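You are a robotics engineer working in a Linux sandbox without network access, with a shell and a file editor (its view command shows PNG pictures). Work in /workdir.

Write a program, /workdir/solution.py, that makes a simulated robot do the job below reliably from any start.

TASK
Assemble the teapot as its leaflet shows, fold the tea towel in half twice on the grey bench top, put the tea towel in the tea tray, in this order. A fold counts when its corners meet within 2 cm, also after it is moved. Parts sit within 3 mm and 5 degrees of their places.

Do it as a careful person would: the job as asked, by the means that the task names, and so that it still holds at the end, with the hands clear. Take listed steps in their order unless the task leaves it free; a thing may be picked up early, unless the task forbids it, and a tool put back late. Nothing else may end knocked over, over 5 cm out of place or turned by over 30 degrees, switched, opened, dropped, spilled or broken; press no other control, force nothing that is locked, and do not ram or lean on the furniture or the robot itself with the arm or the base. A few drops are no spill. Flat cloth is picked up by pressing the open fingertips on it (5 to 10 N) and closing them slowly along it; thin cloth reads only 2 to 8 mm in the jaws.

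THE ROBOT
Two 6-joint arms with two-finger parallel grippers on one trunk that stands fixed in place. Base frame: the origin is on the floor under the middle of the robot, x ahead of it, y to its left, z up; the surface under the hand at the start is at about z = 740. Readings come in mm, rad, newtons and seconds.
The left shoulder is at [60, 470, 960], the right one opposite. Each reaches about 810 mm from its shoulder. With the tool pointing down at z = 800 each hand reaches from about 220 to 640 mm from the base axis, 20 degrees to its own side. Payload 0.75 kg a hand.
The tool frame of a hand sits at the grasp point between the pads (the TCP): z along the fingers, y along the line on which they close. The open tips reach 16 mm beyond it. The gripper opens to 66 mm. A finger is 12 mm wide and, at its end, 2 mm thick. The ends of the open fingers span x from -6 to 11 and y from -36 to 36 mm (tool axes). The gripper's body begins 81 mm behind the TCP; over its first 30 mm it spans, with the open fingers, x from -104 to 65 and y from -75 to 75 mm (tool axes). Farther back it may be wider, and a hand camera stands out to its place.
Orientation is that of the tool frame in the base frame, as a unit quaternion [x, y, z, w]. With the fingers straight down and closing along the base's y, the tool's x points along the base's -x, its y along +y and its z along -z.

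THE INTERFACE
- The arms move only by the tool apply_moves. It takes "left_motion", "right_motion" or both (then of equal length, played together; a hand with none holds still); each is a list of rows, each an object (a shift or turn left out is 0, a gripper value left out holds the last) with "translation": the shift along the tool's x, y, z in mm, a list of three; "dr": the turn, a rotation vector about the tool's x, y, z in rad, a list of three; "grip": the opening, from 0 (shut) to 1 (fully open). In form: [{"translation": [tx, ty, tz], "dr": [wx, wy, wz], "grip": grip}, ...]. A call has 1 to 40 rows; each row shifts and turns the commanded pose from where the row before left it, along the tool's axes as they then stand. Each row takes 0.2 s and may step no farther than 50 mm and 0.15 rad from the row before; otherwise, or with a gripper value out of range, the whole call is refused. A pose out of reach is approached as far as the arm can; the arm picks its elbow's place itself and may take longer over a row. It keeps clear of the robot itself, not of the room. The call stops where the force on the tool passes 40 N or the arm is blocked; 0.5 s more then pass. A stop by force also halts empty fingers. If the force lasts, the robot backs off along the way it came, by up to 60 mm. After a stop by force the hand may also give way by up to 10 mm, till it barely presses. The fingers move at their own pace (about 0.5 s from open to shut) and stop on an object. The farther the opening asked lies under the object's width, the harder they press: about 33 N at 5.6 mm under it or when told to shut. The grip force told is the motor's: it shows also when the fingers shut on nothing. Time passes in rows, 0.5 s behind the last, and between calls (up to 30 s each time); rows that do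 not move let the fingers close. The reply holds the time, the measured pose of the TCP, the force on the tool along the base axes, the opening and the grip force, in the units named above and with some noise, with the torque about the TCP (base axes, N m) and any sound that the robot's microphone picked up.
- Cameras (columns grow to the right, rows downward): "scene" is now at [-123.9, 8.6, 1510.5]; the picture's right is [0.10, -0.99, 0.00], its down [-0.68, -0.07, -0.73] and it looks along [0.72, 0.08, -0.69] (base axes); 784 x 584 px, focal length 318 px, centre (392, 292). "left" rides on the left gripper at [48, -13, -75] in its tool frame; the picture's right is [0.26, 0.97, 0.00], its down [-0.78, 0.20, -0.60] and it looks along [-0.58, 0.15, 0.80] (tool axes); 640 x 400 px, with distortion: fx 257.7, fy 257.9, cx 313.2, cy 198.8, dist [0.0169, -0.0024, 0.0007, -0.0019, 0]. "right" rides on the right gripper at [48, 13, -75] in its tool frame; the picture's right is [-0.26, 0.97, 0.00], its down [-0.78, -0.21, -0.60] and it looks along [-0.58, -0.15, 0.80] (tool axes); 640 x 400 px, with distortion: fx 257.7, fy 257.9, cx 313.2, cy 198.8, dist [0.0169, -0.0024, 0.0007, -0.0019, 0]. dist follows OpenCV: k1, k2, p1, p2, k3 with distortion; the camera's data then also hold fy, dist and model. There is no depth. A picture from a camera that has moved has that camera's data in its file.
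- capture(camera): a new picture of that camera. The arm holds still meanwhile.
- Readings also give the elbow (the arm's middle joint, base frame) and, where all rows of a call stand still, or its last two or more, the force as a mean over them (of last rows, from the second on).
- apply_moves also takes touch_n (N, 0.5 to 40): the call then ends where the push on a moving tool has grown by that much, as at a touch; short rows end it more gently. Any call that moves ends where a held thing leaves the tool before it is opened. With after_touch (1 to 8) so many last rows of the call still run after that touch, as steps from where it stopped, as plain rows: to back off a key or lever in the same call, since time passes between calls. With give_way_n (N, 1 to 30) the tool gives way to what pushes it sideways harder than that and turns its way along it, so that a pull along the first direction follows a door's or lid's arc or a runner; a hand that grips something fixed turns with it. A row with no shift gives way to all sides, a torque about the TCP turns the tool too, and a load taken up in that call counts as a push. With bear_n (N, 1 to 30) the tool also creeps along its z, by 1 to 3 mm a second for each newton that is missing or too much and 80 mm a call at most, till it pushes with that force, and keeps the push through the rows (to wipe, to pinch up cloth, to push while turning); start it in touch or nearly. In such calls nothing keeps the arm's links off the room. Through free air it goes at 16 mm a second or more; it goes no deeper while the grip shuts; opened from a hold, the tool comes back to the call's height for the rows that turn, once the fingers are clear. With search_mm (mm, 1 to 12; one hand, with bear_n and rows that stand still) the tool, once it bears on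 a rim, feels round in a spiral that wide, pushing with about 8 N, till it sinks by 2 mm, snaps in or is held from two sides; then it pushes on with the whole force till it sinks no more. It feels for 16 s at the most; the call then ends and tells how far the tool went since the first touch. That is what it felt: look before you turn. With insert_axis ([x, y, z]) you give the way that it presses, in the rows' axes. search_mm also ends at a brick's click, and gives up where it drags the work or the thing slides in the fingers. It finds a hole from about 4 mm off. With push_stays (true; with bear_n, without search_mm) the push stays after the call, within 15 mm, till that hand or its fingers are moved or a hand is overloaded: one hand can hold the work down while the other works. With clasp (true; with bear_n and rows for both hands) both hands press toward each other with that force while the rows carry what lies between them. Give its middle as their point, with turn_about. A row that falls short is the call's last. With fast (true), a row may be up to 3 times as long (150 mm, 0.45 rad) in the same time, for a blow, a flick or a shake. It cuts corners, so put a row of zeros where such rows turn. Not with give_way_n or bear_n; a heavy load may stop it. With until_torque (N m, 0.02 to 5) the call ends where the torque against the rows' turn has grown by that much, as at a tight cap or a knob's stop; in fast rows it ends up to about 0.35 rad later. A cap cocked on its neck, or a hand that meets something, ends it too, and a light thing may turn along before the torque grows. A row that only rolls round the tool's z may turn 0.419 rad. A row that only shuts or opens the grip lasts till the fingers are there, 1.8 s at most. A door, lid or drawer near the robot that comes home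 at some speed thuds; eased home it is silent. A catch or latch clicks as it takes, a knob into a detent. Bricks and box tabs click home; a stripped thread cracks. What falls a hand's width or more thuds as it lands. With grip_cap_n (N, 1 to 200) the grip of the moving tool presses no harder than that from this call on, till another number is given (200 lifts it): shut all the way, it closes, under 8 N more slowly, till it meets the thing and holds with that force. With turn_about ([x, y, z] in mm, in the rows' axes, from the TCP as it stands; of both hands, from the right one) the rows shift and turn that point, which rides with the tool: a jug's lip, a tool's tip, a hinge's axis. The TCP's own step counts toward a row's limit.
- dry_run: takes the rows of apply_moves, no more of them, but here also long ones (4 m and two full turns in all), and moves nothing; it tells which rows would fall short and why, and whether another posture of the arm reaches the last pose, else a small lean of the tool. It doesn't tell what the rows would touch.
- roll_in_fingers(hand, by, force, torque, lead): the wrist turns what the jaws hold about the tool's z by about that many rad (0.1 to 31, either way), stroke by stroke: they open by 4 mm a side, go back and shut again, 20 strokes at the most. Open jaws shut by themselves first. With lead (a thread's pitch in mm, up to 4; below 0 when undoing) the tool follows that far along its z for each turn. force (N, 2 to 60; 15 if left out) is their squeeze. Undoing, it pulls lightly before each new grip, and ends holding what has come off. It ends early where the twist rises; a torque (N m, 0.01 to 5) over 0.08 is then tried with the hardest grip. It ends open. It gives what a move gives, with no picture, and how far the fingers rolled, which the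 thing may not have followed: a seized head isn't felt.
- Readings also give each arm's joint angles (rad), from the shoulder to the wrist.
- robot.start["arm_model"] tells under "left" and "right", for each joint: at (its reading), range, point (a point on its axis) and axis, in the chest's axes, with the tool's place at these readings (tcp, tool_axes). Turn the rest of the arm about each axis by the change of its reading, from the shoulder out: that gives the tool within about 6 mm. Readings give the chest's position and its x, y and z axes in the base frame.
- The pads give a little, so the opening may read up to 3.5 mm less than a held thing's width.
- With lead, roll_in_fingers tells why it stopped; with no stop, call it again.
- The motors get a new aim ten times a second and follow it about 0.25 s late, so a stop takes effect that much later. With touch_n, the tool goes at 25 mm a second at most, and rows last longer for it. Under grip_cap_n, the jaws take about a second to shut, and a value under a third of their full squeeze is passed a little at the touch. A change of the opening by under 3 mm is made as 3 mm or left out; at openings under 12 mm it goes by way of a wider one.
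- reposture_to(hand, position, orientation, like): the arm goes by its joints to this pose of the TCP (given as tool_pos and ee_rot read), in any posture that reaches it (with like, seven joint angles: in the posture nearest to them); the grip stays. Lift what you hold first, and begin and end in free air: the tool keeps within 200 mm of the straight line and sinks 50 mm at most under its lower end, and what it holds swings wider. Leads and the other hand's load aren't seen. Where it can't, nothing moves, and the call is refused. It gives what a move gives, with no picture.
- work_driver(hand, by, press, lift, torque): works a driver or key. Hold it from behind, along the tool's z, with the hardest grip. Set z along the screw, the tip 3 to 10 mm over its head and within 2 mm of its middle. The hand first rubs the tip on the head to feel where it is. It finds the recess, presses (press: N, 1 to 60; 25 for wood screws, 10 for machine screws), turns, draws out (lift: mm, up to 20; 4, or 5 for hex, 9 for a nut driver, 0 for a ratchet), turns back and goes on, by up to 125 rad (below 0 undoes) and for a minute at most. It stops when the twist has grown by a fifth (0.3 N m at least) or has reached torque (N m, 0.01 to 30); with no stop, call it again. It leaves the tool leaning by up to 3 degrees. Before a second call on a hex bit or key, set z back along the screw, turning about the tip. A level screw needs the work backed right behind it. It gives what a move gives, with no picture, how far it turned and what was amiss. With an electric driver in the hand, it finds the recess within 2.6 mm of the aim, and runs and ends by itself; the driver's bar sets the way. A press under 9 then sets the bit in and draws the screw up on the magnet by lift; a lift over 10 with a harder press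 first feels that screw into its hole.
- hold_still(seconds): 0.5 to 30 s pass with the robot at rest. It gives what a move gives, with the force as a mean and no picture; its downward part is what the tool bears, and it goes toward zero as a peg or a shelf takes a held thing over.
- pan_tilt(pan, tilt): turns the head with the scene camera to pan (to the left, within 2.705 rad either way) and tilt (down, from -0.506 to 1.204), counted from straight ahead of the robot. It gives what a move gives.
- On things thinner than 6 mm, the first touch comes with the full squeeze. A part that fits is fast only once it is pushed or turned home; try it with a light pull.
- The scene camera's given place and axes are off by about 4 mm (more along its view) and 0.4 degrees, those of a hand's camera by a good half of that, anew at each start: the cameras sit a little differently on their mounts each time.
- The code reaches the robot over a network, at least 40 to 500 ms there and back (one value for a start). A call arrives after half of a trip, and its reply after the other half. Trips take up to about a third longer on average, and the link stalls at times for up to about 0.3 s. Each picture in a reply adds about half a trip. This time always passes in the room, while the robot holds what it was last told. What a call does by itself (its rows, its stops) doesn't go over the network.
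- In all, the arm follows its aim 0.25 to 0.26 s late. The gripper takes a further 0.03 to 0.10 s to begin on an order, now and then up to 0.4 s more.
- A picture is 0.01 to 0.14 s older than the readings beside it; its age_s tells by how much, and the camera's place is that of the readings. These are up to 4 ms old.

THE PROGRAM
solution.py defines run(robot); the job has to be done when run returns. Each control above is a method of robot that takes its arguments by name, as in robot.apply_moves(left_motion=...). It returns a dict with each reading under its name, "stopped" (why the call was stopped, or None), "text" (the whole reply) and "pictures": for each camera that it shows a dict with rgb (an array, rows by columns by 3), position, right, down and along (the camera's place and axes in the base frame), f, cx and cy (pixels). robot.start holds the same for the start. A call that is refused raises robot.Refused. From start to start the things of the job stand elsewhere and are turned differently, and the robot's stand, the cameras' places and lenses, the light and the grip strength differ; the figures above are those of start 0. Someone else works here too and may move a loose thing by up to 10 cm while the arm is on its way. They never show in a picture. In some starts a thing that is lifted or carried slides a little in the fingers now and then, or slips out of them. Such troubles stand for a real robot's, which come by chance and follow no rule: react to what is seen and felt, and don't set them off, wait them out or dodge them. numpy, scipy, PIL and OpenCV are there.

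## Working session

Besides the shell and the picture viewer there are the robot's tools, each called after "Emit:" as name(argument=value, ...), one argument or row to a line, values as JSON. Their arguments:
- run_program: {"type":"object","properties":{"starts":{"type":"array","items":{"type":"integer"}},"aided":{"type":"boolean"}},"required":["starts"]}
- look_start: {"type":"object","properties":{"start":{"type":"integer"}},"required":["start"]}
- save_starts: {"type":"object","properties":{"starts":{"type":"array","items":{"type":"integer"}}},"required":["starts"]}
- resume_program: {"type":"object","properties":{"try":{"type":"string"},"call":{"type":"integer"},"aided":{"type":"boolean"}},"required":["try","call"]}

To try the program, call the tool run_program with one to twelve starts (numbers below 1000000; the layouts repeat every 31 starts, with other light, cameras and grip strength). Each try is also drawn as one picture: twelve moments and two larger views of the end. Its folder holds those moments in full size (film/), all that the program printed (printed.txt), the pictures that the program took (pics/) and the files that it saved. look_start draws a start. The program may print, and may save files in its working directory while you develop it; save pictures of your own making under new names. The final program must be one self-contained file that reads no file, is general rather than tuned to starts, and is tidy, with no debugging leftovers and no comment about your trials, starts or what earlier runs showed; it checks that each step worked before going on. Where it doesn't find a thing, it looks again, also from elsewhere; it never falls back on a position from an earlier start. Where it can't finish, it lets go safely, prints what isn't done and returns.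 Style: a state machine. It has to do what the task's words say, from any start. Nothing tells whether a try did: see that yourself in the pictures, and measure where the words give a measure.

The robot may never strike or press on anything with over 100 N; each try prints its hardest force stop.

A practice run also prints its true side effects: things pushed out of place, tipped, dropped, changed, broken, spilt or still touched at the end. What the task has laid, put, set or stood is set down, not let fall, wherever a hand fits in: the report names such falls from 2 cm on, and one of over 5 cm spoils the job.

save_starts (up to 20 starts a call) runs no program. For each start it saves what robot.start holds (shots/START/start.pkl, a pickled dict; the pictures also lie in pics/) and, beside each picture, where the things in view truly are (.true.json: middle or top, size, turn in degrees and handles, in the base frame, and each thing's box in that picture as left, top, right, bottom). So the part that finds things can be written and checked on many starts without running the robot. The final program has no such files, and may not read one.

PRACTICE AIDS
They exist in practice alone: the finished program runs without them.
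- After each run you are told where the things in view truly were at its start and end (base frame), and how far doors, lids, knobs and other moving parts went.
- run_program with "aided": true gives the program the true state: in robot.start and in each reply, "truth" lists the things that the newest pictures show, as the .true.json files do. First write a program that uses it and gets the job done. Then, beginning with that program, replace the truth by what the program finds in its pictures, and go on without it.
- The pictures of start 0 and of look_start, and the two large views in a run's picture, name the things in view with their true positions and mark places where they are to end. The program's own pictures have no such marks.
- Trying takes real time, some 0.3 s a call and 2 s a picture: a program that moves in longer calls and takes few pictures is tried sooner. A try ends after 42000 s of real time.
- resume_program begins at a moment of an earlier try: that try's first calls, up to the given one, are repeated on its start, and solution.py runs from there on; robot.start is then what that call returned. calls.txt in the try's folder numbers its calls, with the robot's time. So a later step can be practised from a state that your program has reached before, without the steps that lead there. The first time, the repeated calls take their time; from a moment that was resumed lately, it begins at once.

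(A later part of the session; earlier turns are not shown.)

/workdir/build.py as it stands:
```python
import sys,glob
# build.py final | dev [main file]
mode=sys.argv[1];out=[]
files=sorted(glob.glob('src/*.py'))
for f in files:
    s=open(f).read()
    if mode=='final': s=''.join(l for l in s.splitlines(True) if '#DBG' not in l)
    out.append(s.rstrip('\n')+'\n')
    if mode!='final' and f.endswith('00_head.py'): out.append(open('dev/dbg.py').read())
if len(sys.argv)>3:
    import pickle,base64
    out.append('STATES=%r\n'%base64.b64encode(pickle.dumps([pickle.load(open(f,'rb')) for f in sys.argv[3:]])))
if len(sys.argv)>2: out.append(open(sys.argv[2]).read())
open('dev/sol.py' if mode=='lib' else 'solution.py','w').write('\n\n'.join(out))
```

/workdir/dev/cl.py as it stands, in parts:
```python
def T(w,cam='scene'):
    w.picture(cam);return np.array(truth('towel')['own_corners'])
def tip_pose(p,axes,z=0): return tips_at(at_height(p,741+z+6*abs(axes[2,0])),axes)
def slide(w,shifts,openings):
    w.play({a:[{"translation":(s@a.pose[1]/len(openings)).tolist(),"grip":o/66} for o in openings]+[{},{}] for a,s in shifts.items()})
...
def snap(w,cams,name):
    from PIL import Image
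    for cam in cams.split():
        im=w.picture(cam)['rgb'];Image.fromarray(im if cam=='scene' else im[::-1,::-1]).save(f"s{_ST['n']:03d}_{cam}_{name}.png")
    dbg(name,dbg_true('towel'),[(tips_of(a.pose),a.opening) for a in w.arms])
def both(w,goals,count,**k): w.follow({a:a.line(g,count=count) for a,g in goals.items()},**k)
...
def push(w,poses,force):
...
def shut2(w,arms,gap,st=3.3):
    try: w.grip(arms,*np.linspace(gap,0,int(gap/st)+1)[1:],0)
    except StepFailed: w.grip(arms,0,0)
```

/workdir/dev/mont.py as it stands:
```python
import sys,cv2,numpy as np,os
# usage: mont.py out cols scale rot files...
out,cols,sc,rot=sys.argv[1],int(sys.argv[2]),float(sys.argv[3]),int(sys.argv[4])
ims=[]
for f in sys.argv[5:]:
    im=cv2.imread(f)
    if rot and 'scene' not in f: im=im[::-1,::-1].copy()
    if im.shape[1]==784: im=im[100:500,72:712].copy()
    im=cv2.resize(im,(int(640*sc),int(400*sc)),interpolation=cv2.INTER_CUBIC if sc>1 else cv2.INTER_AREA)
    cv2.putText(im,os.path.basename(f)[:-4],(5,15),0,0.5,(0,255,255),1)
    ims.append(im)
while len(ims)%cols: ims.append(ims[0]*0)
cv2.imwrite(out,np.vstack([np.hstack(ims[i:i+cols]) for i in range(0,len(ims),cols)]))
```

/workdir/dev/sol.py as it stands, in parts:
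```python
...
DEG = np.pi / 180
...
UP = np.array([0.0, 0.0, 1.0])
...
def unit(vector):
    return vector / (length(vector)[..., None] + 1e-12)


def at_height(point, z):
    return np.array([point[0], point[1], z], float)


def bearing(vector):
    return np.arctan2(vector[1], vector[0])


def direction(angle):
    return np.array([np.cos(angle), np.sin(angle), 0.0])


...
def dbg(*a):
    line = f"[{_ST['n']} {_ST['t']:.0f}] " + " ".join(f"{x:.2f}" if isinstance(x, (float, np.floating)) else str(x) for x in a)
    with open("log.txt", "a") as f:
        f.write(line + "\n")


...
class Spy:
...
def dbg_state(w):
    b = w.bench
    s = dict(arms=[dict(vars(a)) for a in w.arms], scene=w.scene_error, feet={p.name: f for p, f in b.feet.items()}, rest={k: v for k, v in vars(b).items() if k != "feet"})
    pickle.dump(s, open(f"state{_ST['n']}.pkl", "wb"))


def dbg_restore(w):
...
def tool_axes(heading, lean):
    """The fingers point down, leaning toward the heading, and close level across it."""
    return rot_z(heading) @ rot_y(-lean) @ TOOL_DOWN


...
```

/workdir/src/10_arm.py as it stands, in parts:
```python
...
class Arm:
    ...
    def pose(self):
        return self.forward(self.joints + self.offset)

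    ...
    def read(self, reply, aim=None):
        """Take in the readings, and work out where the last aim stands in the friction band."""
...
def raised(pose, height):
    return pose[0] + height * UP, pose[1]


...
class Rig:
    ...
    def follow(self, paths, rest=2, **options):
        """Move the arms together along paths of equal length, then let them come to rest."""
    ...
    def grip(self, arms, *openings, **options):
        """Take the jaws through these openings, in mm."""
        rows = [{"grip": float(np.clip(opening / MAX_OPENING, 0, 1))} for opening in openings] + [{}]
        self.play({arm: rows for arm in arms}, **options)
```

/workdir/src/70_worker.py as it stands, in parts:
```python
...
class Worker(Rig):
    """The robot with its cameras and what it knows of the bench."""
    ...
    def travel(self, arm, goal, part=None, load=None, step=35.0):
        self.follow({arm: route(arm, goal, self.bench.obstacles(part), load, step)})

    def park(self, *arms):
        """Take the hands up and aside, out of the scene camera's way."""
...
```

```bash
cd /workdir && cat src/75_assembly.py src/60_grasp.py dev/dbg.py dev/asm.py
```

```text
# ---------------------------------------------------------------- assembling the teapot

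class Assembly:
    """Puts the teapot together on its base, part by part."""

    def __init__(self, worker):
        self.worker, self.bench = worker, worker.bench
        self.built = [BASE]
        self.arm = self.hold = self.goal = self.axes = None

    @property
    def part(self):
        return PARTS[len(self.built)]

    @property
    def builder(self):
        return min(self.worker.arms, key=lambda arm: length(arm.shoulder - self.bench.feet[BASE]))

    @property
    def seat(self):
        fit = FITS[self.part]
        # The play in the seat is used to keep the stack over the middle of the base.
        socket, base = self.bench.feet[fit.socket], self.bench.feet[BASE]
        off = at_height(socket - base, 0)
        return at_height(socket - off * min(0.8 / (length(off) + 1e-6), 1), base[2] + fit.seat)

    @property
    def landmark(self):
        """The part by which the stack is best recognised."""
        return [part for part in self.built if part.radius > 40][-1]

    def sighting(self, view, part, reach, screens=None):
        poses = self.bench.poses
        return Sighting(view, part, poses[part], {**poses, **(screens or {})}).search(reach)

    def shift_stack(self, foot):
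        shift = at_height(foot - self.bench.feet[self.landmark], 0)
        self.bench.feet.update({part: self.bench.feet[part] + shift for part in self.built})

    def look_around(self, attempt):
        """Find the stack and the loose parts anew with the scene camera."""
        worker, feet = self.worker, self.bench.feet
        worker.park(*worker.arms)
        worker.turn_head(attempt)
        scene = worker.scene_view()
        for part in [self.landmark] + PARTS[len(self.built):]:
            seen = self.sighting(scene, part, 3).refine()
            if seen.merit < GOOD_MATCH:
                seen = scan(scene, part)
            dbg("around", part.name, seen.merit, seen.foot, dbg_true(part))  #DBG
            if seen.merit < GOOD_MATCH:
                raise StepFailed(f"the {part.name} is not to be seen")
            if part is self.landmark:
                self.shift_stack(seen.foot)
            else:
                feet[part] = Sighting(scene, part, (self.bench.on_top(seen.foot), UPRIGHT)).search(3).refine().foot
        self.bench.handle = handle_bearing(scene, feet[TEAPOT])
        self.bench.read_flat_things(scene)

    def holds(self, arm, start, end, onto):
        """The cost and the tool axes at both ends for taking the part from one place to another."""
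        part, bench = self.part, self.bench
        around, beside = bench.obstacles(part, *(onto if start[2] > BENCH + 4 else [])), bench.obstacles(part, *onto)
        best = np.inf, None, None
        for lean in LEANS:
            if 2 * lean / DEG > best[0]:
                break
            across = bench.handle + np.array([90, -90]) * DEG if part is TEAPOT else None
            cost, pick = best_hold(arm, part, start, lean, around, across)
            if pick is not None:
                if part is TEAPOT:
                    across = bearing(-pick[:, 0]) - bench.handle + np.array([-120, -135]) * DEG
                more, place = best_hold(arm, part, end, lean, beside, across)
                if cost + more < best[0]:
                    best = cost + more, pick, place
        return best

    def plan(self):
        """Choose the arm and the hold: straight to the seat, or else to a spot where the builder takes over."""
        bench, foot = self.bench, self.bench.feet[self.part]
        self.arm, self.goal = self.builder, None
        cost, *self.axes = self.holds(self.arm, foot, self.seat, self.built)
        if cost < 100:
            return
        spots = [spot for spot in bench.open_spots(80, self.part) if abs(spot[1]) < 250]
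        spots.sort(key=lambda spot: abs(length((spot - self.builder.shoulder)[:2]) - 520) + 0.1 * spot[0])
        giver = min(self.worker.arms, key=lambda arm: length(arm.shoulder - foot))
        for spot in spots:
            first, *axes = self.holds(giver, foot, spot, [])
            if first < cost and self.holds(self.builder, spot, self.seat, self.built)[0] < min(cost, 120):
                self.arm, self.goal, self.axes = giver, spot, axes
                return
        if cost == np.inf:
            raise StepFailed(f"no hand can take the {self.part.name} to its place")

    def unseated_poses(self):
        """The ways in which the part may rest on the rim of its seat: level, or with one side sunk in."""
        depth = min(FITS[self.part].depth, 9)
        angle = depth / (2 * self.part.section[1, 0])
        return [(self.seat + depth * UP, UPRIGHT),
                *((self.seat + depth / 2 * UP, rot(angle * direction(k * 45 * DEG))) for k in range(8))]

    def find_part(self, reach):
        """The part as the hand's camera sees it, where it should be."""
        foot, view = self.bench.feet[self.part], self.worker.hand_view(self.arm)
        guesses = [((foot, UPRIGHT), 1)]
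        if length((foot - self.seat)[:2]) < 20:
            guesses = [((self.seat, UPRIGHT), 1)] + [(pose, 0.9) for pose in self.unseated_poses()]
        seen = likeliest(view, self.part, guesses, reach, 25, self.bench.poses)
        dbg("seen", self.part.name, seen.merit, seen.foot, seen.tilt / DEG, dbg_true(self.part))  #DBG
        if seen.merit < (FAIR_MATCH if length(seen.foot - foot) < 8 else GOOD_MATCH):
            raise StepFailed(f"the {self.part.name} is not where it was")
        self.bench.feet[self.part] = seen.foot
        return seen

    def holding(self):
        return self.hold is not None and self.arm.opening > max(FITS[self.part].width - 6, 1.0)

    def check_hold(self):
        """See that the part is in the fingers, and how far it has slid or swung in them."""
        if not self.holding():
            raise StepFailed(f"the {self.part.name} is not in the fingers")
        view = self.worker.hand_view(self.arm)
        seen, axes = as_held(view, self.part, self.hold), view.tool[1]
        dbg("hold", self.part.name, self.arm.opening, seen.merit, seen.foot, seen.tilt / DEG, (seen.foot - view.tool[0]) @ axes - self.hold[0], dbg_true(self.part))  #DBG
        if seen.merit > FAIR_MATCH:
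            self.hold = (seen.foot - view.tool[0]) @ axes, axes.T @ seen.axes
        return seen

    def pick(self):
        worker, arm, part, fit = self.worker, self.arm, self.part, FITS[self.part]
        dbg("plan", part.name, arm.side, self.goal, [(round(bearing(-a[:, 0]) / DEG), round(np.arccos(-a[2, 2]) / DEG)) for a in self.axes])  #DBG
        worker.park(*(other for other in worker.arms if other is not arm))
        worker.grip([arm], MAX_OPENING, grip_cap_n=fit.squeeze)
        worker.travel(arm, vantage(grasp_pose(arm, part, self.bench.feet[part], self.axes[0])))
        seen = self.find_part(30)
        grasp = grasp_pose(arm, part, seen.foot + fit.tips * (seen.axes[:, 2] - UP), self.axes[0])
        worker.grip([arm], fit.gap)
        worker.move(arm, raised(grasp, 25), raised(grasp, 15), step=12)
        worker.settle(arm, raised(grasp, 14), 1.5, 4)
        worker.settle(arm, grasp, 1.2, 4)
        worker.grip([arm], *np.linspace(fit.gap, fit.width, 4)[1:], 0, grip_cap_n=fit.squeeze)
        point, axes = arm.pose
        foot = (seen.foot - point) @ axes
        swing = np.cross(UP, seen.axes[:, 2]) @ axes[:, 1]
        self.hold = np.array([foot[0], -arm.sign * fit.aside, foot[2]]), rot_y(swing) @ axes.T
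        worker.shift(arm, (14 + fit.depth * (seen.foot[2] > BENCH + 4)) * UP, step=6)
        self.check_hold()

    def holding_at(self, foot):
        """The pose that has the held part upright with its foot at this point."""
        axes = self.axes[1]
        axes = rot(np.cross(axes @ self.hold[1][:, 2], UP)) @ axes
        return foot - axes @ self.hold[0], axes

    def carry_to(self, pose):
        load = self.hold[0] + surface(self.part, self.bench.handle) @ self.hold[1].T
        self.worker.travel(self.arm, pose, self.part, load, step=20)

    def carry(self):
        """Take the part over its seat, and see on the way whether the stack still stands where it did."""
        arm, fit = self.arm, FITS[self.part]
        above = raised(self.holding_at(self.seat), fit.depth + 20)
        back, aside = unit(at_height(above[1][:, 0], 0)), above[1][:, 1]
        obstacles = self.bench.obstacles(self.part)
        shifts = [30 * back + 30 * UP, 150 * back, 110 * aside + 40 * UP, -110 * aside + 40 * UP, 200 * back + 80 * UP]
        for shift in shifts[self.part is TEAPOT:]:
            pose = above[0] + shift, above[1]
            if arm.reaches(pose) and room(arm, pose, arm.opening, obstacles) > 15:
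                self.carry_to(pose)
                held = self.check_hold()
                seen = self.sighting(held.view, self.landmark, 30, {self.part: (held.foot, held.axes)}).refine()
                dbg("stack?", seen.merit, seen.share, seen.foot - self.bench.feet[self.landmark])  #DBG
                if seen.merit > 0.35:
                    if length(seen.foot - self.bench.feet[self.landmark]) > 3 or fit.socket is BASE:
                        self.shift_stack(seen.foot)
                    self.carry_to(raised(self.holding_at(self.seat), fit.depth + 20))
                    return
        raise StepFailed(f"the {self.landmark.name} is not where it was")

    def release(self, foot):
        worker, arm, fit = self.worker, self.arm, FITS[self.part]
        worker.grip([arm], fit.width + 4, min(fit.width + 14, MAX_OPENING))
        self.hold, self.bench.feet[self.part] = None, foot
        point, axes = arm.pose
        worker.shift(arm, 25 * UP, step=6)
        worker.grip([arm], MAX_OPENING)
        worker.move(arm, vantage((point + fit.aside * (0.5 * UP - arm.sign * axes[:, 1]), axes)))

    def set_down(self):
        """Stand the part on the spot where the other hand takes it over."""
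        self.carry_to(raised(self.holding_at(self.goal), 18))
        self.check_hold()
        self.worker.move(self.arm, self.holding_at(self.goal), step=4)
        self.release(self.goal)

    def insert(self):
        """Lower the part as far as the fingers may follow; if it rests on the rim, circle until it finds the mouth."""
        worker, arm, fit = self.worker, self.arm, FITS[self.part]
        for radius in (1.5, 3.0):
            self.check_hold()
            point, axes = home = self.holding_at(self.seat)
            lowest = max(self.seat[2] + fit.depth - tips_of(home)[2] + 6 * abs(axes[2, 0]), 0)
            inside = max(fit.depth - 7, lowest)
            worker.settle(arm, raised(home, fit.depth + 3), 1.0, 5)
            worker.move(arm, raised(home, inside), step=2)
            dbg("lowered", arm.pose[0] - home[0] - inside * UP, inside, arm.force)  #DBG
            if arm.pose[0][2] - point[2] > inside + 2:
                worker.follow({arm: [(point + radius * min(4 - 4 * t, 1) * direction(6 * np.pi * t) + inside * UP, axes)
                                     for t in np.linspace(0, 1, 22)]})
                dbg("circled", arm.pose[0] - home[0] - inside * UP, arm.force)  #DBG
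            if arm.pose[0][2] - point[2] < inside + 2.5:
                if inside > lowest:
                    worker.move(arm, raised(home, lowest), step=5)
                return self.release(self.seat)
            if radius > 2 and arm.pose[0][2] - point[2] < 14:
                return self.release(self.seat)
            worker.move(arm, raised(home, fit.depth + 8), step=4)
        raise StepFailed(f"the {self.part.name} does not go into its seat")

    def check_seat(self):
        """Whether the part sits level in its seat; if so, it counts as built."""
        part, seen = self.part, self.find_part(14)
        if part is TEAPOT:
            self.bench.handle += bearing(self.axes[1][:, 0]) - bearing(self.axes[0][:, 0])
        dbg("SEATED", part.name, seen.merit, seen.foot - self.seat, seen.tilt / DEG, dbg_true(part), dbg_true(FITS[part].socket))  #DBG
        if seen.tilt > 2.5 * DEG or abs(seen.foot[2] - self.seat[2]) > 2 or length(seen.foot - self.seat) > 5:
            return False
        self.bench.feet[part] = at_height(seen.foot, self.seat[2])
        self.built.append(part)
        return True
# ---------------------------------------------------------------- holding the parts

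# tips: height of the fingertips' lower corners on the part; aside: their distance from its axis; width: what they close on;
# gap: their opening beforehand; squeeze in N; seat: height of its foot in the finished teapot;
# depth: how far it sinks into its seat; socket: the part that takes it.
Fit = namedtuple("Fit", "tips aside width gap squeeze seat depth socket")
FITS = {DISH: Fit(2.0, 0, 48.0, 64, 25, 6.0, 5, BASE),
        TEALIGHT: Fit(4.0, 0, 38.0, 54, 20, 10.0, 9, DISH),
        RING: Fit(27.0, 47.3, 3.4, 26, 25, 6.0, 7, BASE),
        TEAPOT: Fit(81.0, 0, 57.8, 66, 200, 45.0, 6, RING),
        STRAINER: Fit(53.0, 0, 58.0, 66, 20, 82.0, 55, TEAPOT),
        LID: Fit(16.0, 0, 17.4, 40, 20, 141.0, 8, STRAINER)}
LEANS = np.arange(0, 51, 5) * DEG


def grasp_pose(arm, part, foot, axes):
    fit = FITS[part]
    return tips_at(foot + (fit.tips + 6 * abs(axes[2, 0])) * UP + arm.sign * fit.aside * axes[:, 1], axes)


def vantage(pose):
    """The pose from which the hand's camera sees well what the hand would hold at the given pose."""
    point, axes = pose
    return point - 50 * axes[:, 2] + 20 * unit(at_height(axes[:, 0], 0)), axes


def best_hold(arm, part, foot, lean, obstacles, headings=None):
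    """The handiest tool axes for a part at a place, with their cost; that is infinite if none will do."""
    straight = bearing(foot - arm.shoulder)
    best = np.inf, None
    for heading in straight + np.arange(-135, 136, 15) * DEG if headings is None else headings:
        pose = grasp_pose(arm, part, foot, tool_axes(heading, lean))
        poses = pose, vantage(pose), raised(pose, FITS[part].depth + 20)
        if all(map(arm.reaches, poses)):
            gap = min(room(arm, each, FITS[part].gap, obstacles) for each in poses[:2])
            cost = (lean + 0.2 * abs(wrap(heading - straight))) / DEG + 3 * max(20 - gap, 0)
            if gap > 4 and cost < best[0]:
                best = cost, pose[1]
    return best
import pickle, time
np.set_printoptions(precision=1, suppress=True, linewidth=220)
_LOG = []
_ST = {"t": 0.0, "n": 0, "truth": {}, "dump": []}


def dbg(*a):
    line = f"[{_ST['n']} {_ST['t']:.0f}] " + " ".join(f"{x:.2f}" if isinstance(x, (float, np.floating)) else str(x) for x in a)
    with open("log.txt", "a") as f:
        f.write(line + "\n")


def dbg_reply(r, rows, options):
    x = [l for l in r["text"].split("\n") if not l.startswith(("t:", "left_", "right_", "chest", "head")) and "joints allow" not in l and "as much as was asked" not in l]
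    if x:
        dbg("TEXT", x)


def truth(name):
    return _ST["truth"].get(name)


def dbg_true(name):
    name = name if isinstance(name, str) else name.name.split()[-1]
    t = truth(name)
    if t is None:
        return ""
    if "own_corners" in t:
        c = np.array(t["own_corners"])
        d = lambda i, j: round(float(np.linalg.norm(c[i] - c[j])))
        return f"TRUE {c.astype(int).tolist()} top {t['top_z']} open {t['lies_open']} d01 {d(0,1)} d23 {d(2,3)} d03 {d(0,3)} d12 {d(1,2)} d02 {d(0,2)} d13 {d(1,3)} " + str({k: v for k, v in t.items() if k not in ('name', 'corners', 'own_corners', 'top_z', 'lies_open', 'centre')})
    return f"TRUE {t.get('centre', t.get('top'))} z {t.get('foot_top_z')} tilt {t.get('tilt')}"


class Spy:
    def __init__(self, robot):
        self._r = robot
        self.start = robot.start
        self.Refused = robot.Refused
        self._note(robot.start)

    def _note(self, r):
        if r.get("t") is not None:
            _ST["t"] = r["t"]
        for t in r.get("truth") or []:
            _ST["truth"][t["name"].split()[-1] if t["name"] != "tea tray" else "teatray"] = t

    def __getattr__(self, name):
        def call(**k):
            r = getattr(self._r, name)(**k)
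            _ST["n"] += 1
            self._note(r)
            return r
        return call


def dbg_view(pic, arm):
    import sys
    with open("views.pkl", "ab") as f:
        pickle.dump(dict(n=_ST["n"], tag=sys._getframe(2).f_code.co_name, pic=pic, side=arm.side, q=arm.joints, w=arm.opening, offset=arm.offset, shoulder=arm.shoulder, stand=arm.stand, mount=arm.mount, truth=dict(_ST["truth"])), f)
    return View(pic, arm)


def dbg_state(w):
    b = w.bench
    s = dict(arms=[dict(vars(a)) for a in w.arms], scene=w.scene_error, feet={p.name: f for p, f in b.feet.items()}, rest={k: v for k, v in vars(b).items() if k != "feet"})
    pickle.dump(s, open(f"state{_ST['n']}.pkl", "wb"))


def dbg_restore(w):
    import base64
    S = pickle.loads(base64.b64decode(STATES))
    s = min(S, key=lambda s: sum(length(a.joints - d["joints"]) for a, d in zip(w.arms, s["arms"])))
    for a, d in zip(w.arms, s["arms"]):
        vars(a).update({k: d[k] for k in ("offset", "shoulder", "stand", "mount", "slack") if k in d})
    if "scene" in s:
        w.scene_error = s["scene"]
        w.bench.feet = {p: s["feet"][p.name] for p in PARTS}
        vars(w.bench).update(s["rest"])
def run(robot):
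    w=Worker(Spy(robot));w.survey(0);a=Assembly(w);fails=0;dbg_state(w)
    while len(a.built)<7 and fails<7:
        try:
            a.plan()
            a.pick()
            if a.goal is None: a.carry();a.insert();fails+=not a.check_seat()
            else: a.set_down()
        except StepFailed as e:
            dbg('FAILED',e);fails+=1
            if a.holding(): return
            a.hold=None;a.look_around(0)
    w.park(*w.arms);w.scene_view();dbg_state(w)
```

```bash
cd /workdir && cat dev/cl.py dev/c3.py dev/c9.py dev/mk.sh dev/last.sh; ls runs
```

```text
def T(w,cam='scene'):
    w.picture(cam);return np.array(truth('towel')['own_corners'])
def tip_pose(p,axes,z=0): return tips_at(at_height(p,741+z+6*abs(axes[2,0])),axes)
def slide(w,shifts,openings):
    w.play({a:[{"translation":(s@a.pose[1]/len(openings)).tolist(),"grip":o/66} for o in openings]+[{},{}] for a,s in shifts.items()})
def pinch(w,poses,gap,force=6,pre=None):
    arms=list(poses);w.grip(arms,gap,grip_cap_n=200)
    for a in arms: w.travel(a,raised(poses[a],25))
    both(w,{a:raised(poses[a],12) for a in arms},3);both(w,poses,4)
    w.press(arms,force);dbg('pressed',[(tips_of(a.pose)-tips_of(poses[a]),a.force) for a in arms])
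    if pre: slide(w,pre,[gap]*3)
    try: w.grip(arms,*np.linspace(gap,0,int(gap/4)+1)[1:],0)
    except StepFailed: w.grip(arms,0,0)
    dbg('shut',[(a.opening,tips_of(a.pose)-tips_of(poses[a]),a.force) for a in arms])
def snap(w,cams,name):
    from PIL import Image
    for cam in cams.split():
        im=w.picture(cam)['rgb'];Image.fromarray(im if cam=='scene' else im[::-1,::-1]).save(f"s{_ST['n']:03d}_{cam}_{name}.png")
    dbg(name,dbg_true('towel'),[(tips_of(a.pose),a.opening) for a in w.arms])
def both(w,goals,count,**k): w.follow({a:a.line(g,count=count) for a,g in goals.items()},**k)
def tilted(p,ax,inw,gap,t):
    ax2=rot(-t*DEG*np.cross(UP,inw))@ax
    return tips_at(at_height(p,740.5+6*abs(ax[2,0])+gap/2*np.sin(abs(t)*DEG)),ax2)
def trial(robot,spec,force=6,pre=12):
    w=Worker(Spy(robot));dbg_restore(w);L,R=w.arms;c=T(w);low={R:1,L:2};up={R:0,L:3};poses={};inw={}
    for a,(h,gap,out,side,t) in zip(w.arms,spec):
        inw[a]=direction(-a.sign*(h-90 if h else 90)*DEG);ax=tool_axes(-a.sign*h*DEG,(15 if h else -10)*DEG)
        poses[a]=tilted(c[low[a]]+inw[a]*(gap/2-out)+side*direction(-a.sign*h*DEG),ax,inw[a],gap,t)
    pinch(w,poses,gap,force,pre=pre and {a:inw[a]*pre for a in w.arms});snap(w,'left right','shut')
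    both(w,{a:raised(a.pose,50) for a in w.arms},6);snap(w,'left right','up');d=np.array(truth('towel')['own_corners'])
    dbg('HELD',[(a.opening,(d[[up[a],low[a]]]-tips_of(a.pose))@a.pose[1]) for a in w.arms])
def shut(w,a,gap):
    try: w.grip([a],*np.linspace(gap,0,int(gap/3.3)+1)[1:],0)
    except StepFailed: w.grip([a],0,0)
def rel(a):
    d=np.array(truth('towel')['own_corners']);dbg('   from tips',length(d-tips_of(a.pose)),a.opening)
def push(w,poses,force):
    both(w,{a:raised(poses[a],16) for a in poses},4);both(w,{a:raised(poses[a],6) for a in poses},4)
    f0={a:a.force[2] for a in poses};hist=[]
    both(w,{a:raised(poses[a],1) for a in poses},2)
    for _ in range(14):
        hist.append([(tips_of(a.pose)[2]-tips_of(poses[a])[2],a.force[2]-f0[a]) for a in poses])
        st={a:-UP*max(length((a.pose[0]-a.shoulder)[:2])/200,1.2) for a in poses if a.force[2]-f0[a]<force}
        if not st: break
        w.play({a:[{"translation":(s@a.pose[1]).tolist()},{},{}] for a,s in st.items()})
    dbg('push base',np.array(list(f0.values())),str(np.round(hist,1).transpose(1,0,2).tolist()),[tips_of(a.pose)-tips_of(poses[a]) for a in poses])
def shut2(w,arms,gap,st=3.3):
    try: w.grip(arms,*np.linspace(gap,0,int(gap/st)+1)[1:],0)
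    except StepFailed: w.grip(arms,0,0)
def run(robot):
    w=Worker(Spy(robot));dbg_restore(w);L,R=w.arms;c=T(w);m=c.mean(0)
    near={R:0,L:3};far={R:1,L:2};gap=50
    inw={a:direction(-a.sign*45*DEG) for a in w.arms}
    ax=lambda a,h,l=15:tool_axes(-a.sign*h*DEG,l*DEG)
    pinch(w,{a:tip_pose(c[near[a]]+inw[a]*(gap/2-5)+4*direction(-a.sign*135*DEG),ax(a,135)) for a in w.arms},gap,pre={a:inw[a]*12 for a in w.arms})
    p0={a:tips_of(a.pose) for a in w.arms}
    y=lambda a:m[1]+a.sign*176
    both(w,{a:tip_pose([p0[a][0],y(a)],ax(a,120),40) for a in w.arms},6)
    snap(w,'left right','up')
    both(w,{a:tip_pose([235,y(a)],ax(a,90),270) for a in w.arms},16)
    snap(w,'left right scene','top')
    both(w,{a:tip_pose([280,y(a)],ax(a,90),230) for a in w.arms},6)
    snap(w,'left right','touch')
    both(w,{a:tip_pose([420,y(a)],ax(a,90),130) for a in w.arms},12)
    snap(w,'left right scene','half');c=T(w)
    end=lambda a,z,back=0:tip_pose(c[far[a]]+inw[a]*33+[back,0,0],ax(a,135),z)
    both(w,{a:end(a,35,15) for a in w.arms},12)
    snap(w,'left right','near');c=T(w)
    both(w,{a:end(a,7) for a in w.arms},6);snap(w,'right','low')
    slide(w,{a:-inw[a]*30 for a in w.arms},[8,14,20,20,20,20])
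    both(w,{a:raised(a.pose,50) for a in w.arms},5);w.grip(w.arms,66)
    snap(w,'left right','free');w.park(*w.arms);snap(w,'scene','end');dbg_state(w)
def run(robot):
    w=Worker(Spy(robot));dbg_restore(w);a,F=w.arms;c=T(w);ax=tool_axes(0,0)
    pose=tip_pose(c[3]+[X,-33-7,0],ax,1)
    w.grip([a],66,grip_cap_n=200);w.travel(a,raised(pose,30));w.move(F,(np.array([420,-270,930.]),tool_axes(110*DEG,35*DEG)))
    w.move(a,raised(pose,12),step=6);w.move(a,raised(pose,1),step=3);w.press([a],6)
    dbg('pressed',tips_of(a.pose)-tips_of(pose),a.force)
    shut(w,a,66);snap(w,'left right','shut');rel(a)
    go=lambda y,z:w.move(a,(pose[0]+[0,y,z],ax),step=12)
    go(0,60);snap(w,'left right','up');rel(a)
    go(-60,135);snap(w,'left right scene','top');rel(a);c=T(w)
    w.move(a,tip_pose(c[1]+[X+5,110,0],ax,60),step=12);snap(w,'left right','near');c=T(w)
    w.move(a,tip_pose(c[1]+[X+5,75,0],ax,15),step=8);snap(w,'left right','down');rel(a)
    w.grip([a],14,30,46);snap(w,'left','open');w.shift(a,np.array([0,-35,35.]),step=6);w.shift(a,40*UP);w.grip([a],66)
    snap(w,'left right','free');w.park(F,a);snap(w,'scene','end');dbg_state(w)
X=25
cat dev/cl.py dev/$1.py > /tmp/main.py; shift; python build.py dev /tmp/main.py ${@:-runs/014_start25/state349.pkl}
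d=$(ls -d runs/* | tail -1); echo $d; cut -c1-${W:-300} $d/log.txt | sed 's/array//g; s/{}//; s/  */ /g'; cat $d/printed.txt | tail -5; python dev/mont.py /tmp/m.png ${1:-4} ${2:-0.6} 0 $d/s[0-9]*.png
002_start1
004_start1
005_start0
005_start1
005_start2
005_start9
006_start0
006_start1
006_start2
007_start0
007_start9
008_start11
008_start19
008_start25
008_start27
008_start3
008_start4
008_start6
008_start8
009_start19
009_start27
009_start8
010_start19
010_start27
010_start8
011_start8
012_start19
012_start27
012_start3
012_start8
013_start8
014_start11
014_start19
014_start25
014_start27
014_start3
014_start4
015_start25
016_start25
017_start25
018_start25
019_start25
020_start25
021_start25
022_start25
023_start25
024_start25
025_start25
026_start25
027_start25
028_start25
```

View /workdir/start0/pics/000_scene.png

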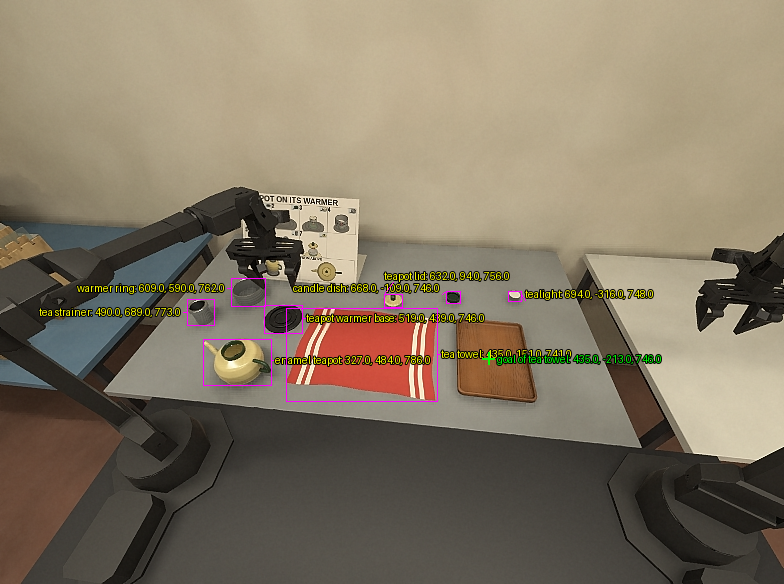

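```bash
cd /workdir && cat dev/lay.py | head -30; python dev/lay.py | cut -c1-150
```

```text
import json,glob,numpy as np
def lay(s):
    d={}
    for f in sorted(glob.glob(f'shots/{s}/**/*.true.json',recursive=True)):
        j=json.load(open(f));j=j if isinstance(j,list) else j.get('things',j)
        for t in j: d[t['name'].split()[-1]]=t
    return d
if __name__=='__main__':
  for s in range(31):
    d=lay(s);c=np.array(d['towel']['own_corners'])[:,:2];b=np.array(d['base']['centre'][:2]);t=d['tray']
    k=[x for x in d['base'] if 'turn' in x or 'yaw' in x][0]
    nl=c[np.argmax(c@[-1,1])];nr=c[np.argmax(c@[-1,-1])];v=nl-b
    print(s,'base',b.astype(int),int(d['base'][k]),'pot',int(d['teapot'][k]),'NL',nl.astype(int),'NR',nr.astype(int),'d',int(np.hypot(*v)),int(np.degrees(np.arctan2(v[1],v[0]))),'tray',np.array(t.get('top',t.get('centre')))[:2].astype(int),int(t[k]+90))
0 base [519 439] -9 pot -103 NL [295 349] NR [286 -54] d 241 -158 tray [ 435 -213] -1
1 base [440 484] 91 pot -88 NL [245 349] NR [236 -54] d 237 -145 tray [ 362 -237] -5
2 base [484 341] -87 pot -82 NL [247 242] NR [ 237 -160] d 256 -157 tray [ 397 -298] -3
3 base [469 262] -93 pot -110 NL [276 137] NR [ 241 -263] d 229 -147 tray [ 339 -379] -2
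4 base [432 190] -89 pot -99 NL [237 110] NR [ 182 -288] d 210 -157 tray [ 334 -459] -3
5 base [507 274] -96 pot -90 NL [257 185] NR [ 271 -213] d 265 -160 tray [ 373 -316] -1
6 base [426 329] -95 pot -97 NL [231 271] NR [ 209 -131] d 203 -163 tray [ 354 -297] -3
7 base [484 335] -95 pot -93 NL [291 226] NR [ 335 -174] d 221 -150 tray [ 382 -279] 9
8 base [431 325] -92 pot -82 NL [212 194] NR [ 184 -207] d 255 -149 tray [ 371 -353] 2
9 base [526 275] -172 pot -101 NL [278 142] NR [ 260 -260] d 281 -151 tray [ 384 -427] -6
10 base [452 294] -59 pot -89 NL [221 203] NR [ 225 -199] d 248 -158 tray [ 322 -326] 0
11 base [525 490] -65 pot 76 NL [245 399] NR [236  -4] d 294 -161 tray [ 335 -148] -2
12 base [492 349] -116 pot -91 NL [295 249] NR [ 286 -154] d 220 -153 tray [ 375 -272] 3
13 base [535 355] -75 pot -74 NL [246 241] NR [ 265 -161] d 310 -158 tray [ 391 -301] -3
14 base [594 262] -177 pot -80 NL [295 149] NR [ 286 -254] d 319 -159 tray [ 421 -378] -1
15 base [439 345] -5 pot -88 NL [245 249] NR [ 236 -154] d 216 -153 tray [ 341 -276] 6
16 base [522 301] -57 pot -87 NL [250 176] NR [ 244 -226] d 299 -155 tray [ 334 -352] -8
17 base [611 353] 84 pot -85 NL [295 249] NR [ 286 -154] d 332 -161 tray [ 390 -284] 6
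18 base [506 309] 39 pot -101 NL [210 209] NR [ 204 -194] d 312 -161 tray [ 369 -339] -4
19 base [499 242] -80 pot -93 NL [295 149] NR [ 286 -254] d 224 -155 tray [ 410 -398] -19
20 base [485 288] -86 pot -85 NL [236 180] NR [ 284 -219] d 271 -156 tray [ 380 -347] 0
21 base [476 445] -99 pot -91 NL [257 365] NR [251 -37] d 233 -159 tray [ 391 -238] 14
22 base [526 269] -86 pot -99 NL [217 191] NR [ 222 -211] d 318 -165 tray [ 403 -397] 12
23 base [424 310] -90 pot -95 NL [213 213] NR [ 211 -189] d 232 -155 tray [ 362 -394] -1
24 base [490 394] -93 pot -95 NL [307 233] NR [ 297 -169] d 243 -138 tray [ 401 -334] 0
25 base [428 413] -87 pot -85 NL [301 303] NR [289 -99] d 168 -139 tray [ 373 -267] -10
26 base [481 402] -90 pot -77 NL [242 311] NR [218 -91] d 255 -159 tray [ 354 -288] 9
27 base [485 259] -88 pot -85 NL [309 132] NR [ 300 -268] d 217 -144 tray [ 420 -364] 2
28 base [443 390] -92 pot -86 NL [260 294] NR [ 251 -108] d 206 -152 tray [ 334 -227] 9
29 base [494 287] -112 pot 77 NL [230 173] NR [ 225 -229] d 287 -156 tray [ 349 -365] -6
30 base [454 319] -95 pot -100 NL [214 201] NR [ 218 -201] d 267 -153 tray [ 389 -402] 3
```

```bash
cd /workdir && cat > dev/m1.py <<'EOF'
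def mfold(w,ends,gap,half,leans,goal,name):
    L,R=w.arms;u=unit(at_height(ends[L]-ends[R],0));h=bearing(u);fw=np.cross(UP,u)
    ax={a:tool_axes(h+(np.pi if a is L else 0),leans[a]*DEG) for a in w.arms}
    poses={a:tip_pose(ends[a],ax[a]) for a in w.arms}
    w.grip(w.arms,gap,grip_cap_n=200)
    for a in w.arms: w.travel(a,raised(poses[a],30))
    push(w,poses,7);snap(w,'left right',name+'pressed')
    shut2(w,w.arms,gap);snap(w,'left right',name+'shut')
    hang=half-gap/2
    both(w,{a:raised(poses[a],hang+25) for a in w.arms},12);snap(w,'left right scene',name+'top')
    mid=(ends[L]+ends[R])/2;sh=at_height(goal-mid,0)
    at=lambda f,z:{a:(poses[a][0]+sh+f*fw+z*UP,ax[a]) for a in w.arms}
    both(w,at(-1.15*(hang+10),hang+15),5)
    both(w,at(0,6),16);snap(w,'left right',name+'down')
    slide(w,{a:fw*10 for a in w.arms},[10,18,26])
    both(w,at(gap/2+30,5),8);both(w,at(gap/2+30,60),3);w.grip(w.arms,66);snap(w,'left right',name+'free')
    both(w,{a:(a.pose[0]+[30,a.sign*80,60],a.pose[1]) for a in w.arms},4)
    w.park(*w.arms);snap(w,'scene',name+'end')
def run(robot):
    w=Worker(Spy(robot));dbg_restore(w);L,R=w.arms;c=T(w)
    ends={L:(c[2]+c[3])/2,R:(c[0]+c[1])/2};u=unit(at_height(ends[L]-ends[R],0))
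    mfold(w,{a:ends[a]-a.sign*u*14 for a in w.arms},48,141,{L:-15,R:10},np.array([290,80,0]),'a')
    dbg_state(w)
EOF
sh dev/mk.sh m1
```

```text
(no output)
```

Emit:
resume_program(
  try="014_start25",
  call=348,
  aided=true,
)

```text
start 25: the program ran to its end; ended at 715 s after 32 calls; force stops 0; side effects: none; picture: runs/029_start25/film.png
truly, at the start (base frame, mm): teapot warmer base middle [428.0, 413.0, 746.0], turned -87.0 degrees; candle dish middle [589.0, -254.0, 746.0], turned -119.0 degrees; tealight middle [590.0, -155.0, 748.0], turned 68.0 degrees; warmer ring middle [579.0, 463.0, 762.0], turned 78.0 degrees; enamel teapot middle [278.0, 435.0, 786.0], turned -85.0 degrees; tea strainer middle [454.0, 564.0, 773.0], turned -144.0 degrees; teapot lid middle [713.0, -420.0, 756.0], turned 56.0 degrees; tea towel middle [439.0, 104.0, 741.0], its own corners [[289.0, -99.0, 741.0], [570.0, -104.0, 741.0], [582.0, 299.0, 741.0], [301.0, 303.0, 743.0]], 100% lying open; grey bench top top [550.0, 100.0, 740.0], turned -90.0 degrees; tray top [373.0, -267.0, 746.0], turned -100.0 degrees; teapot leaflet middle [766.0, 300.0, 873.0], turned -88.0 degrees
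truly, at the end (base frame, mm): teapot warmer base middle [428.0, 413.0, 746.0], turned -87.0 degrees; warmer ring middle [427.0, 413.0, 768.0], turned 71.0 degrees; enamel teapot middle [428.0, 414.0, 831.0], turned -90.0 degrees; tea strainer middle [428.0, 414.0, 855.0], turned 149.0 degrees; teapot lid middle [429.0, 414.0, 897.0], turned 152.0 degrees; tea towel middle [345.0, 82.0, 742.0], its own corners [[402.0, -128.0, 741.0], [410.0, -122.0, 743.0], [414.0, 281.0, 742.0], [412.0, 274.0, 741.0]], 53% lying open; grey bench top top [550.0, 100.0, 740.0], turned -90.0 degrees; tray top [373.0, -267.0, 746.0], turned -100.0 degrees
```

```bash
cd /workdir && W=260 sh dev/last.sh 4 0.6
```

```text
runs/029_start25
[9 670] push base [1.9 1.2] [[[0.1, 0.4], [0.0, 3.3], [0.0, 7.1]], [[0.4, 1.9], [0.5, 3.2], [0.3, 8.4]]] [([ 0.4, -0.9, 0. ]), ([2.3, 3.1, 0.3])]
[11 670] apressed TRUE [[289, -98, 741], [570, -104, 741], [582, 297, 741], [302, 301, 744]] top 744.0 open 1.0 d01 281 d23 280 d03 399 d12 401 d02 492 d13 486 [(([442. , 284.1, 742.6]), 47.9), (([432.2, -83.4, 742.4]), 47.9)]
[14 680] ashut TRUE [[314, -101, 741], [552, -102, 741], [561, 301, 741], [324, 303, 744]] top 758.0 open 0.9 d01 238 d23 237 d03 404 d12 403 d02 472 d13 465 [(([444.4, 283.1, 742.4]), 2.1), (([431.8, -81.5, 742. ]), 4.2)]
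[18 684] atop TRUE [[430, -107, 753], [436, -101, 751], [447, 301, 755], [438, 295, 752]] top 893.0 open 0.09 d01 9 d23 11 d03 402 d12 402 d02 408 d13 396 [(([437.8, 283.1, 878.3]), 2.1), (([427. , -88.4, 876.8]), 2.1)]
[22 692] adown TRUE [[402, -128, 741], [410, -122, 743], [414, 281, 742], [412, 274, 741]] top 766.0 open 0.5 d01 10 d23 7 d03 402 d12 403 d02 409 d13 396 [(([294.3, 264.4, 749.1]), 2.1), (([ 285.9, -106.6, 749.5]), 2.1)]
[28 700] afree TRUE [[402, -128, 741], [410, -122, 743], [414, 281, 742], [412, 274, 741]] top 758.0 open 0.53 d01 10 d23 7 d03 402 d12 403 d02 409 d13 396 [(([234.8, 263.8, 804.9]), 66.1), (([ 228.7, -105.4, 803.1]), 65.5)]
[32 715] aend TRUE [[402, -128, 741], [410, -122, 743], [414, 281, 742], [412, 274, 741]] top 758.0 open 0.53 d01 10 d23 7 d03 402 d12 403 d02 409 d13 396 [(([ 227.4, 657.8, 1046.7]), 66.1), (([ 231.1, -658.3, 1044.2]), 65.5)]
```

View /tmp/m.png

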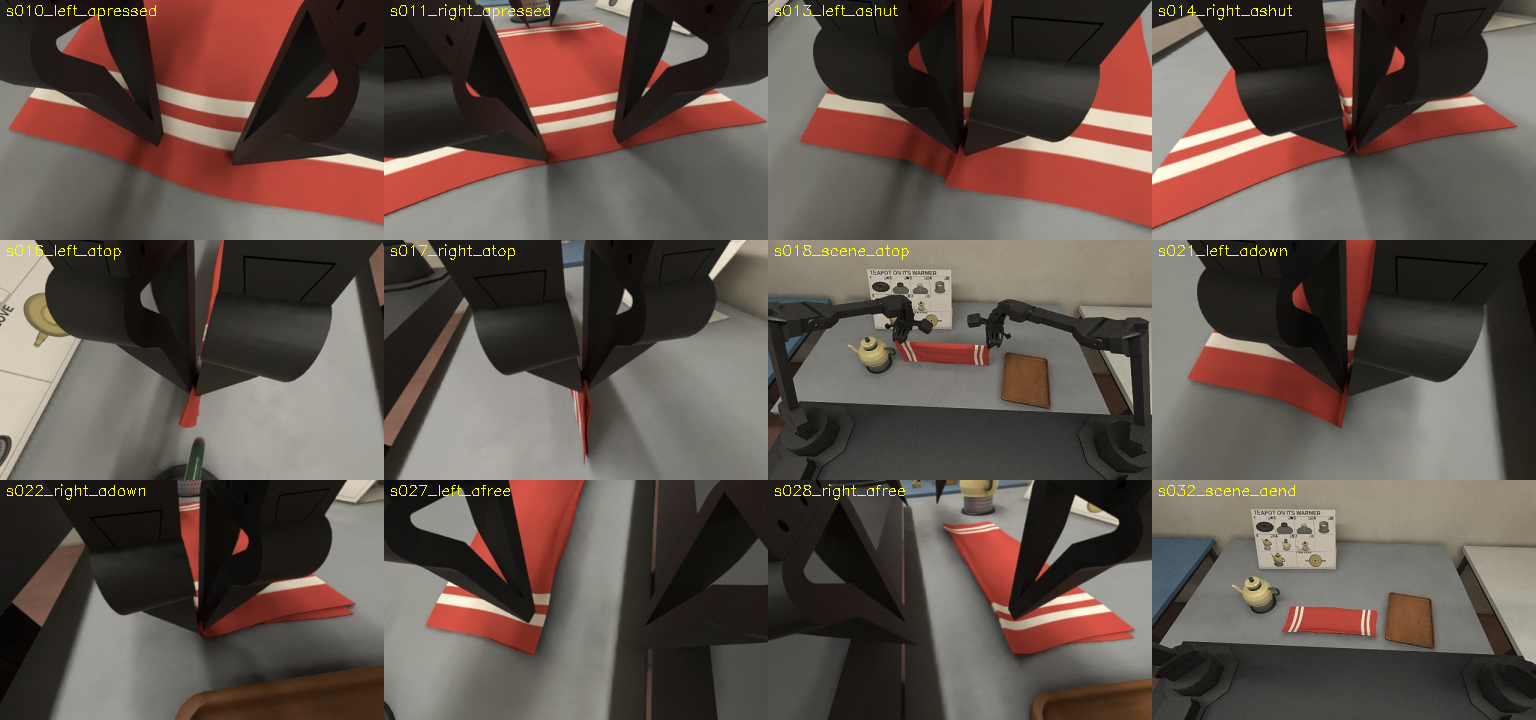

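```bash
cd /workdir && python - <<'EOF'
s=open('dev/m1.py').read()
open('dev/cl.py','a').write(s[:s.index('def run')])
EOF
cat > dev/m2.py <<'EOF'
def run(robot):
    w=Worker(Spy(robot));dbg_restore(w);L,R=w.arms;c=T(w)
    u=unit(at_height(c[2]+c[3]-c[0]-c[1],0));m=c.mean(0)+np.cross(UP,u)*62;a0=bearing(u);goal=np.array([425,30,741.])
    def pose(a,t):
        ang=a0+(np.pi-a0)*t
        return tip_pose(m+(goal-m)*t+a.sign*90*direction(ang),tool_axes(ang+(135 if a is L else -135)*DEG,(0 if a is L else 28*t)*DEG))
    w.grip(w.arms,40,grip_cap_n=200)
    for a in w.arms: w.travel(a,raised(pose(a,0),30))
    push(w,{a:pose(a,0) for a in w.arms},5)
    for k in range(2):
        w.follow({a:[pose(a,t) for t in np.linspace(k/2,k/2+.5,13)[1:]] for a in w.arms});dbg([a.force for a in w.arms]);snap(w,'scene','rot')
    both(w,{a:raised(a.pose,50) for a in w.arms},4);both(w,{a:(a.pose[0]+[0,a.sign*150,60],a.pose[1]) for a in w.arms},5);snap(w,'scene','turned')
    dbg_state(w);c=T(w)
    u=unit(at_height(c[2]+c[3]-c[0]-c[1],0));v=np.cross(UP,u);m=c.mean(0)
    mfold(w,{L:m+v*20,R:m+v*120},60,201,{L:25,R:25},np.array([280,30,0]),'b');dbg_state(w)
EOF
sh dev/mk.sh m2 runs/029_start25/state32.pkl
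```

```text
(no output)
```

Emit:
resume_program(
  try="029_start25",
  call=379,
  aided=true,
)

```text
start 25: the program ran to its end; ended at 809 s after 50 calls; force stops 0; side effects: none; picture: runs/030_start25/film.png
truly, at the start (base frame, mm): teapot warmer base middle [428.0, 413.0, 746.0], turned -87.0 degrees; candle dish middle [589.0, -254.0, 746.0], turned -119.0 degrees; tealight middle [590.0, -155.0, 748.0], turned 68.0 degrees; warmer ring middle [579.0, 463.0, 762.0], turned 78.0 degrees; enamel teapot middle [278.0, 435.0, 786.0], turned -85.0 degrees; tea strainer middle [454.0, 564.0, 773.0], turned -144.0 degrees; teapot lid middle [713.0, -420.0, 756.0], turned 56.0 degrees; tea towel middle [439.0, 104.0, 741.0], its own corners [[289.0, -99.0, 741.0], [570.0, -104.0, 741.0], [582.0, 299.0, 741.0], [301.0, 303.0, 743.0]], 100% lying open; grey bench top top [550.0, 100.0, 740.0], turned -90.0 degrees; tray top [373.0, -267.0, 746.0], turned -100.0 degrees; teapot leaflet middle [766.0, 300.0, 873.0], turned -88.0 degrees
truly, at the end (base frame, mm): teapot warmer base middle [428.0, 413.0, 746.0], turned -87.0 degrees; warmer ring middle [427.0, 413.0, 768.0], turned 71.0 degrees; enamel teapot middle [428.0, 414.0, 831.0], turned -90.0 degrees; tea strainer middle [428.0, 414.0, 855.0], turned 149.0 degrees; teapot lid middle [429.0, 414.0, 897.0], turned 152.0 degrees; tea towel middle [342.0, 16.0, 748.0], its own corners [[481.0, -16.0, 741.0], [439.0, 76.0, 741.0], [396.0, 135.0, 741.0], [427.0, 6.0, 741.0]], 36% lying open; grey bench top top [550.0, 100.0, 740.0], turned -90.0 degrees; tray top [373.0, -267.0, 746.0], turned -100.0 degrees
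```

```bash
cd /workdir && W=260 sh dev/last.sh 4 0.6
```

```text
runs/030_start25
[9 736] push base [1.6 0.5] [[[0.7, 1.2], [0.4, 6.3], [0.4, 7.4]], [[0.6, 1.8], [0.5, 4.4], [0.5, 5.2]]] [([ 1.4, -0.4, 0.4]), ([0.1, 1.2, 0.5])]
[10 740] [([-0.8, 3.6, 6.6]), ([-1.6, -0.2, 9.4])]
[11 740] rot TRUE [[566, -44, 741], [568, -34, 743], [293, 244, 742], [297, 238, 741]] top 759.0 open 0.53 d01 10 d23 7 d03 390 d12 391 d02 397 d13 384 [(([326.9, 116.9, 741.5]), 39.9), (([444.7, -1. , 742.7]), 39.5)]
[12 744] [([-1.4, 4.4, 2.8]), ([-6. , -3.5, 13.4])]
[13 744] rot TRUE [[633, 86, 741], [627, 95, 743], [224, 96, 742], [230, 95, 741]] top 758.0 open 0.54 d01 11 d23 6 d03 403 d12 403 d02 409 d13 397 [(([338.7, 31.3, 741.4]), 39.9), (([517. , 32.1, 743.7]), 39.5)]
[16 749] turned TRUE [[635, 78, 741], [629, 87, 743], [228, 97, 742], [234, 95, 741]] top 758.0 open 0.53 d01 11 d23 6 d03 401 d12 401 d02 407 d13 395 [(([331.8, 173.3, 849.6]), 39.9), (([ 523.1, -133.7, 830.5]), 39.5)]
[26 766] push base [0.6 2.1] [[[1.1, 3.3], [0.8, 5.7], [0.9, 8.2], [0.9, 8.3]], [[0.5, 0.8], [0.3, 2.6], [0.3, 6.8], [0.3, 11.0]]] [([ 0.8, -1.6, 0.9]), ([3.9, 2. , 0.3])]
[28 766] bpressed TRUE [[636, 75, 741], [629, 80, 743], [230, 89, 742], [236, 88, 741]] top 757.0 open 0.52 d01 9 d23 6 d03 400 d12 399 d02 406 d13 393 [(([431.6, 67.7, 744.4]), 59.8), (([431.3, -28.7, 743.8]), 59.5)]
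[29 773] TEXT ['stopped in row 16 (left hand): the held thing left the tool; the commanded pose is now the measured one']
[32 774] bshut TRUE [[615, 83, 741], [607, 85, 743], [275, 104, 741], [254, 79, 741]] top 764.0 open 0.46 d01 8 d23 33 d03 361 d12 333 d02 341 d13 353 [(([433.4, 67.2, 744.1]), 2.4), (([434.9, -27. , 744.1]), 3.1)]
[36 778] btop TRUE [[458, 13, 745], [431, 69, 777], [411, 112, 791], [428, 35, 742]] top 967.0 open 0.09 d01 70 d23 93 d03 37 d12 49 d02 119 d13 49 [(([428.1, 68.7, 947.7]), 2.4), (([425.6, -28. , 946.6]), 2.8)]
[40 786] bdown TRUE [[489, -13, 741], [461, 66, 741], [399, 139, 741], [431, 11, 741]] top 773.0 open 0.33 d01 84 d23 132 d03 63 d12 96 d02 177 d13 63 [(([285.4, 76.1, 752.9]), 2.4), (([276. , -19.6, 754.8]), 3.1)]
[42 790] TEXT ["right hand out of reach, approached as far as the arm can: row 9 (row 9: the arm would meet the robot's body; short by 4.0 mm and 0.0 rad)"]
[43 791] TEXT ["right hand out of reach, approached as far as the arm can: row 2 (row 2: the arm would meet the robot's body; short by 19.0 mm and 0.017 rad)"]
[46 793] bfree TRUE [[481, -16, 741], [439, 76, 741], [396, 135, 741], [427, 6, 741]] top 777.0 open 0.35 d01 101 d23 133 d03 58 d12 73 d02 173 d13 71 [(([235.2, 81.1, 780.3]), 64.8), (([252. , -27.6, 750.5]), 66.1)]
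[50 809] bend TRUE [[481, -16, 741], [439, 76, 741], [396, 135, 741], [427, 6, 741]] top 774.0 open 0.36 d01 101 d23 133 d03 58 d12 73 d02 173 d13 71 [(([ 225.1, 656.4, 1042.8]), 66.1), (([ 226.6, -658.1, 1048.7]), 66.1)]
```

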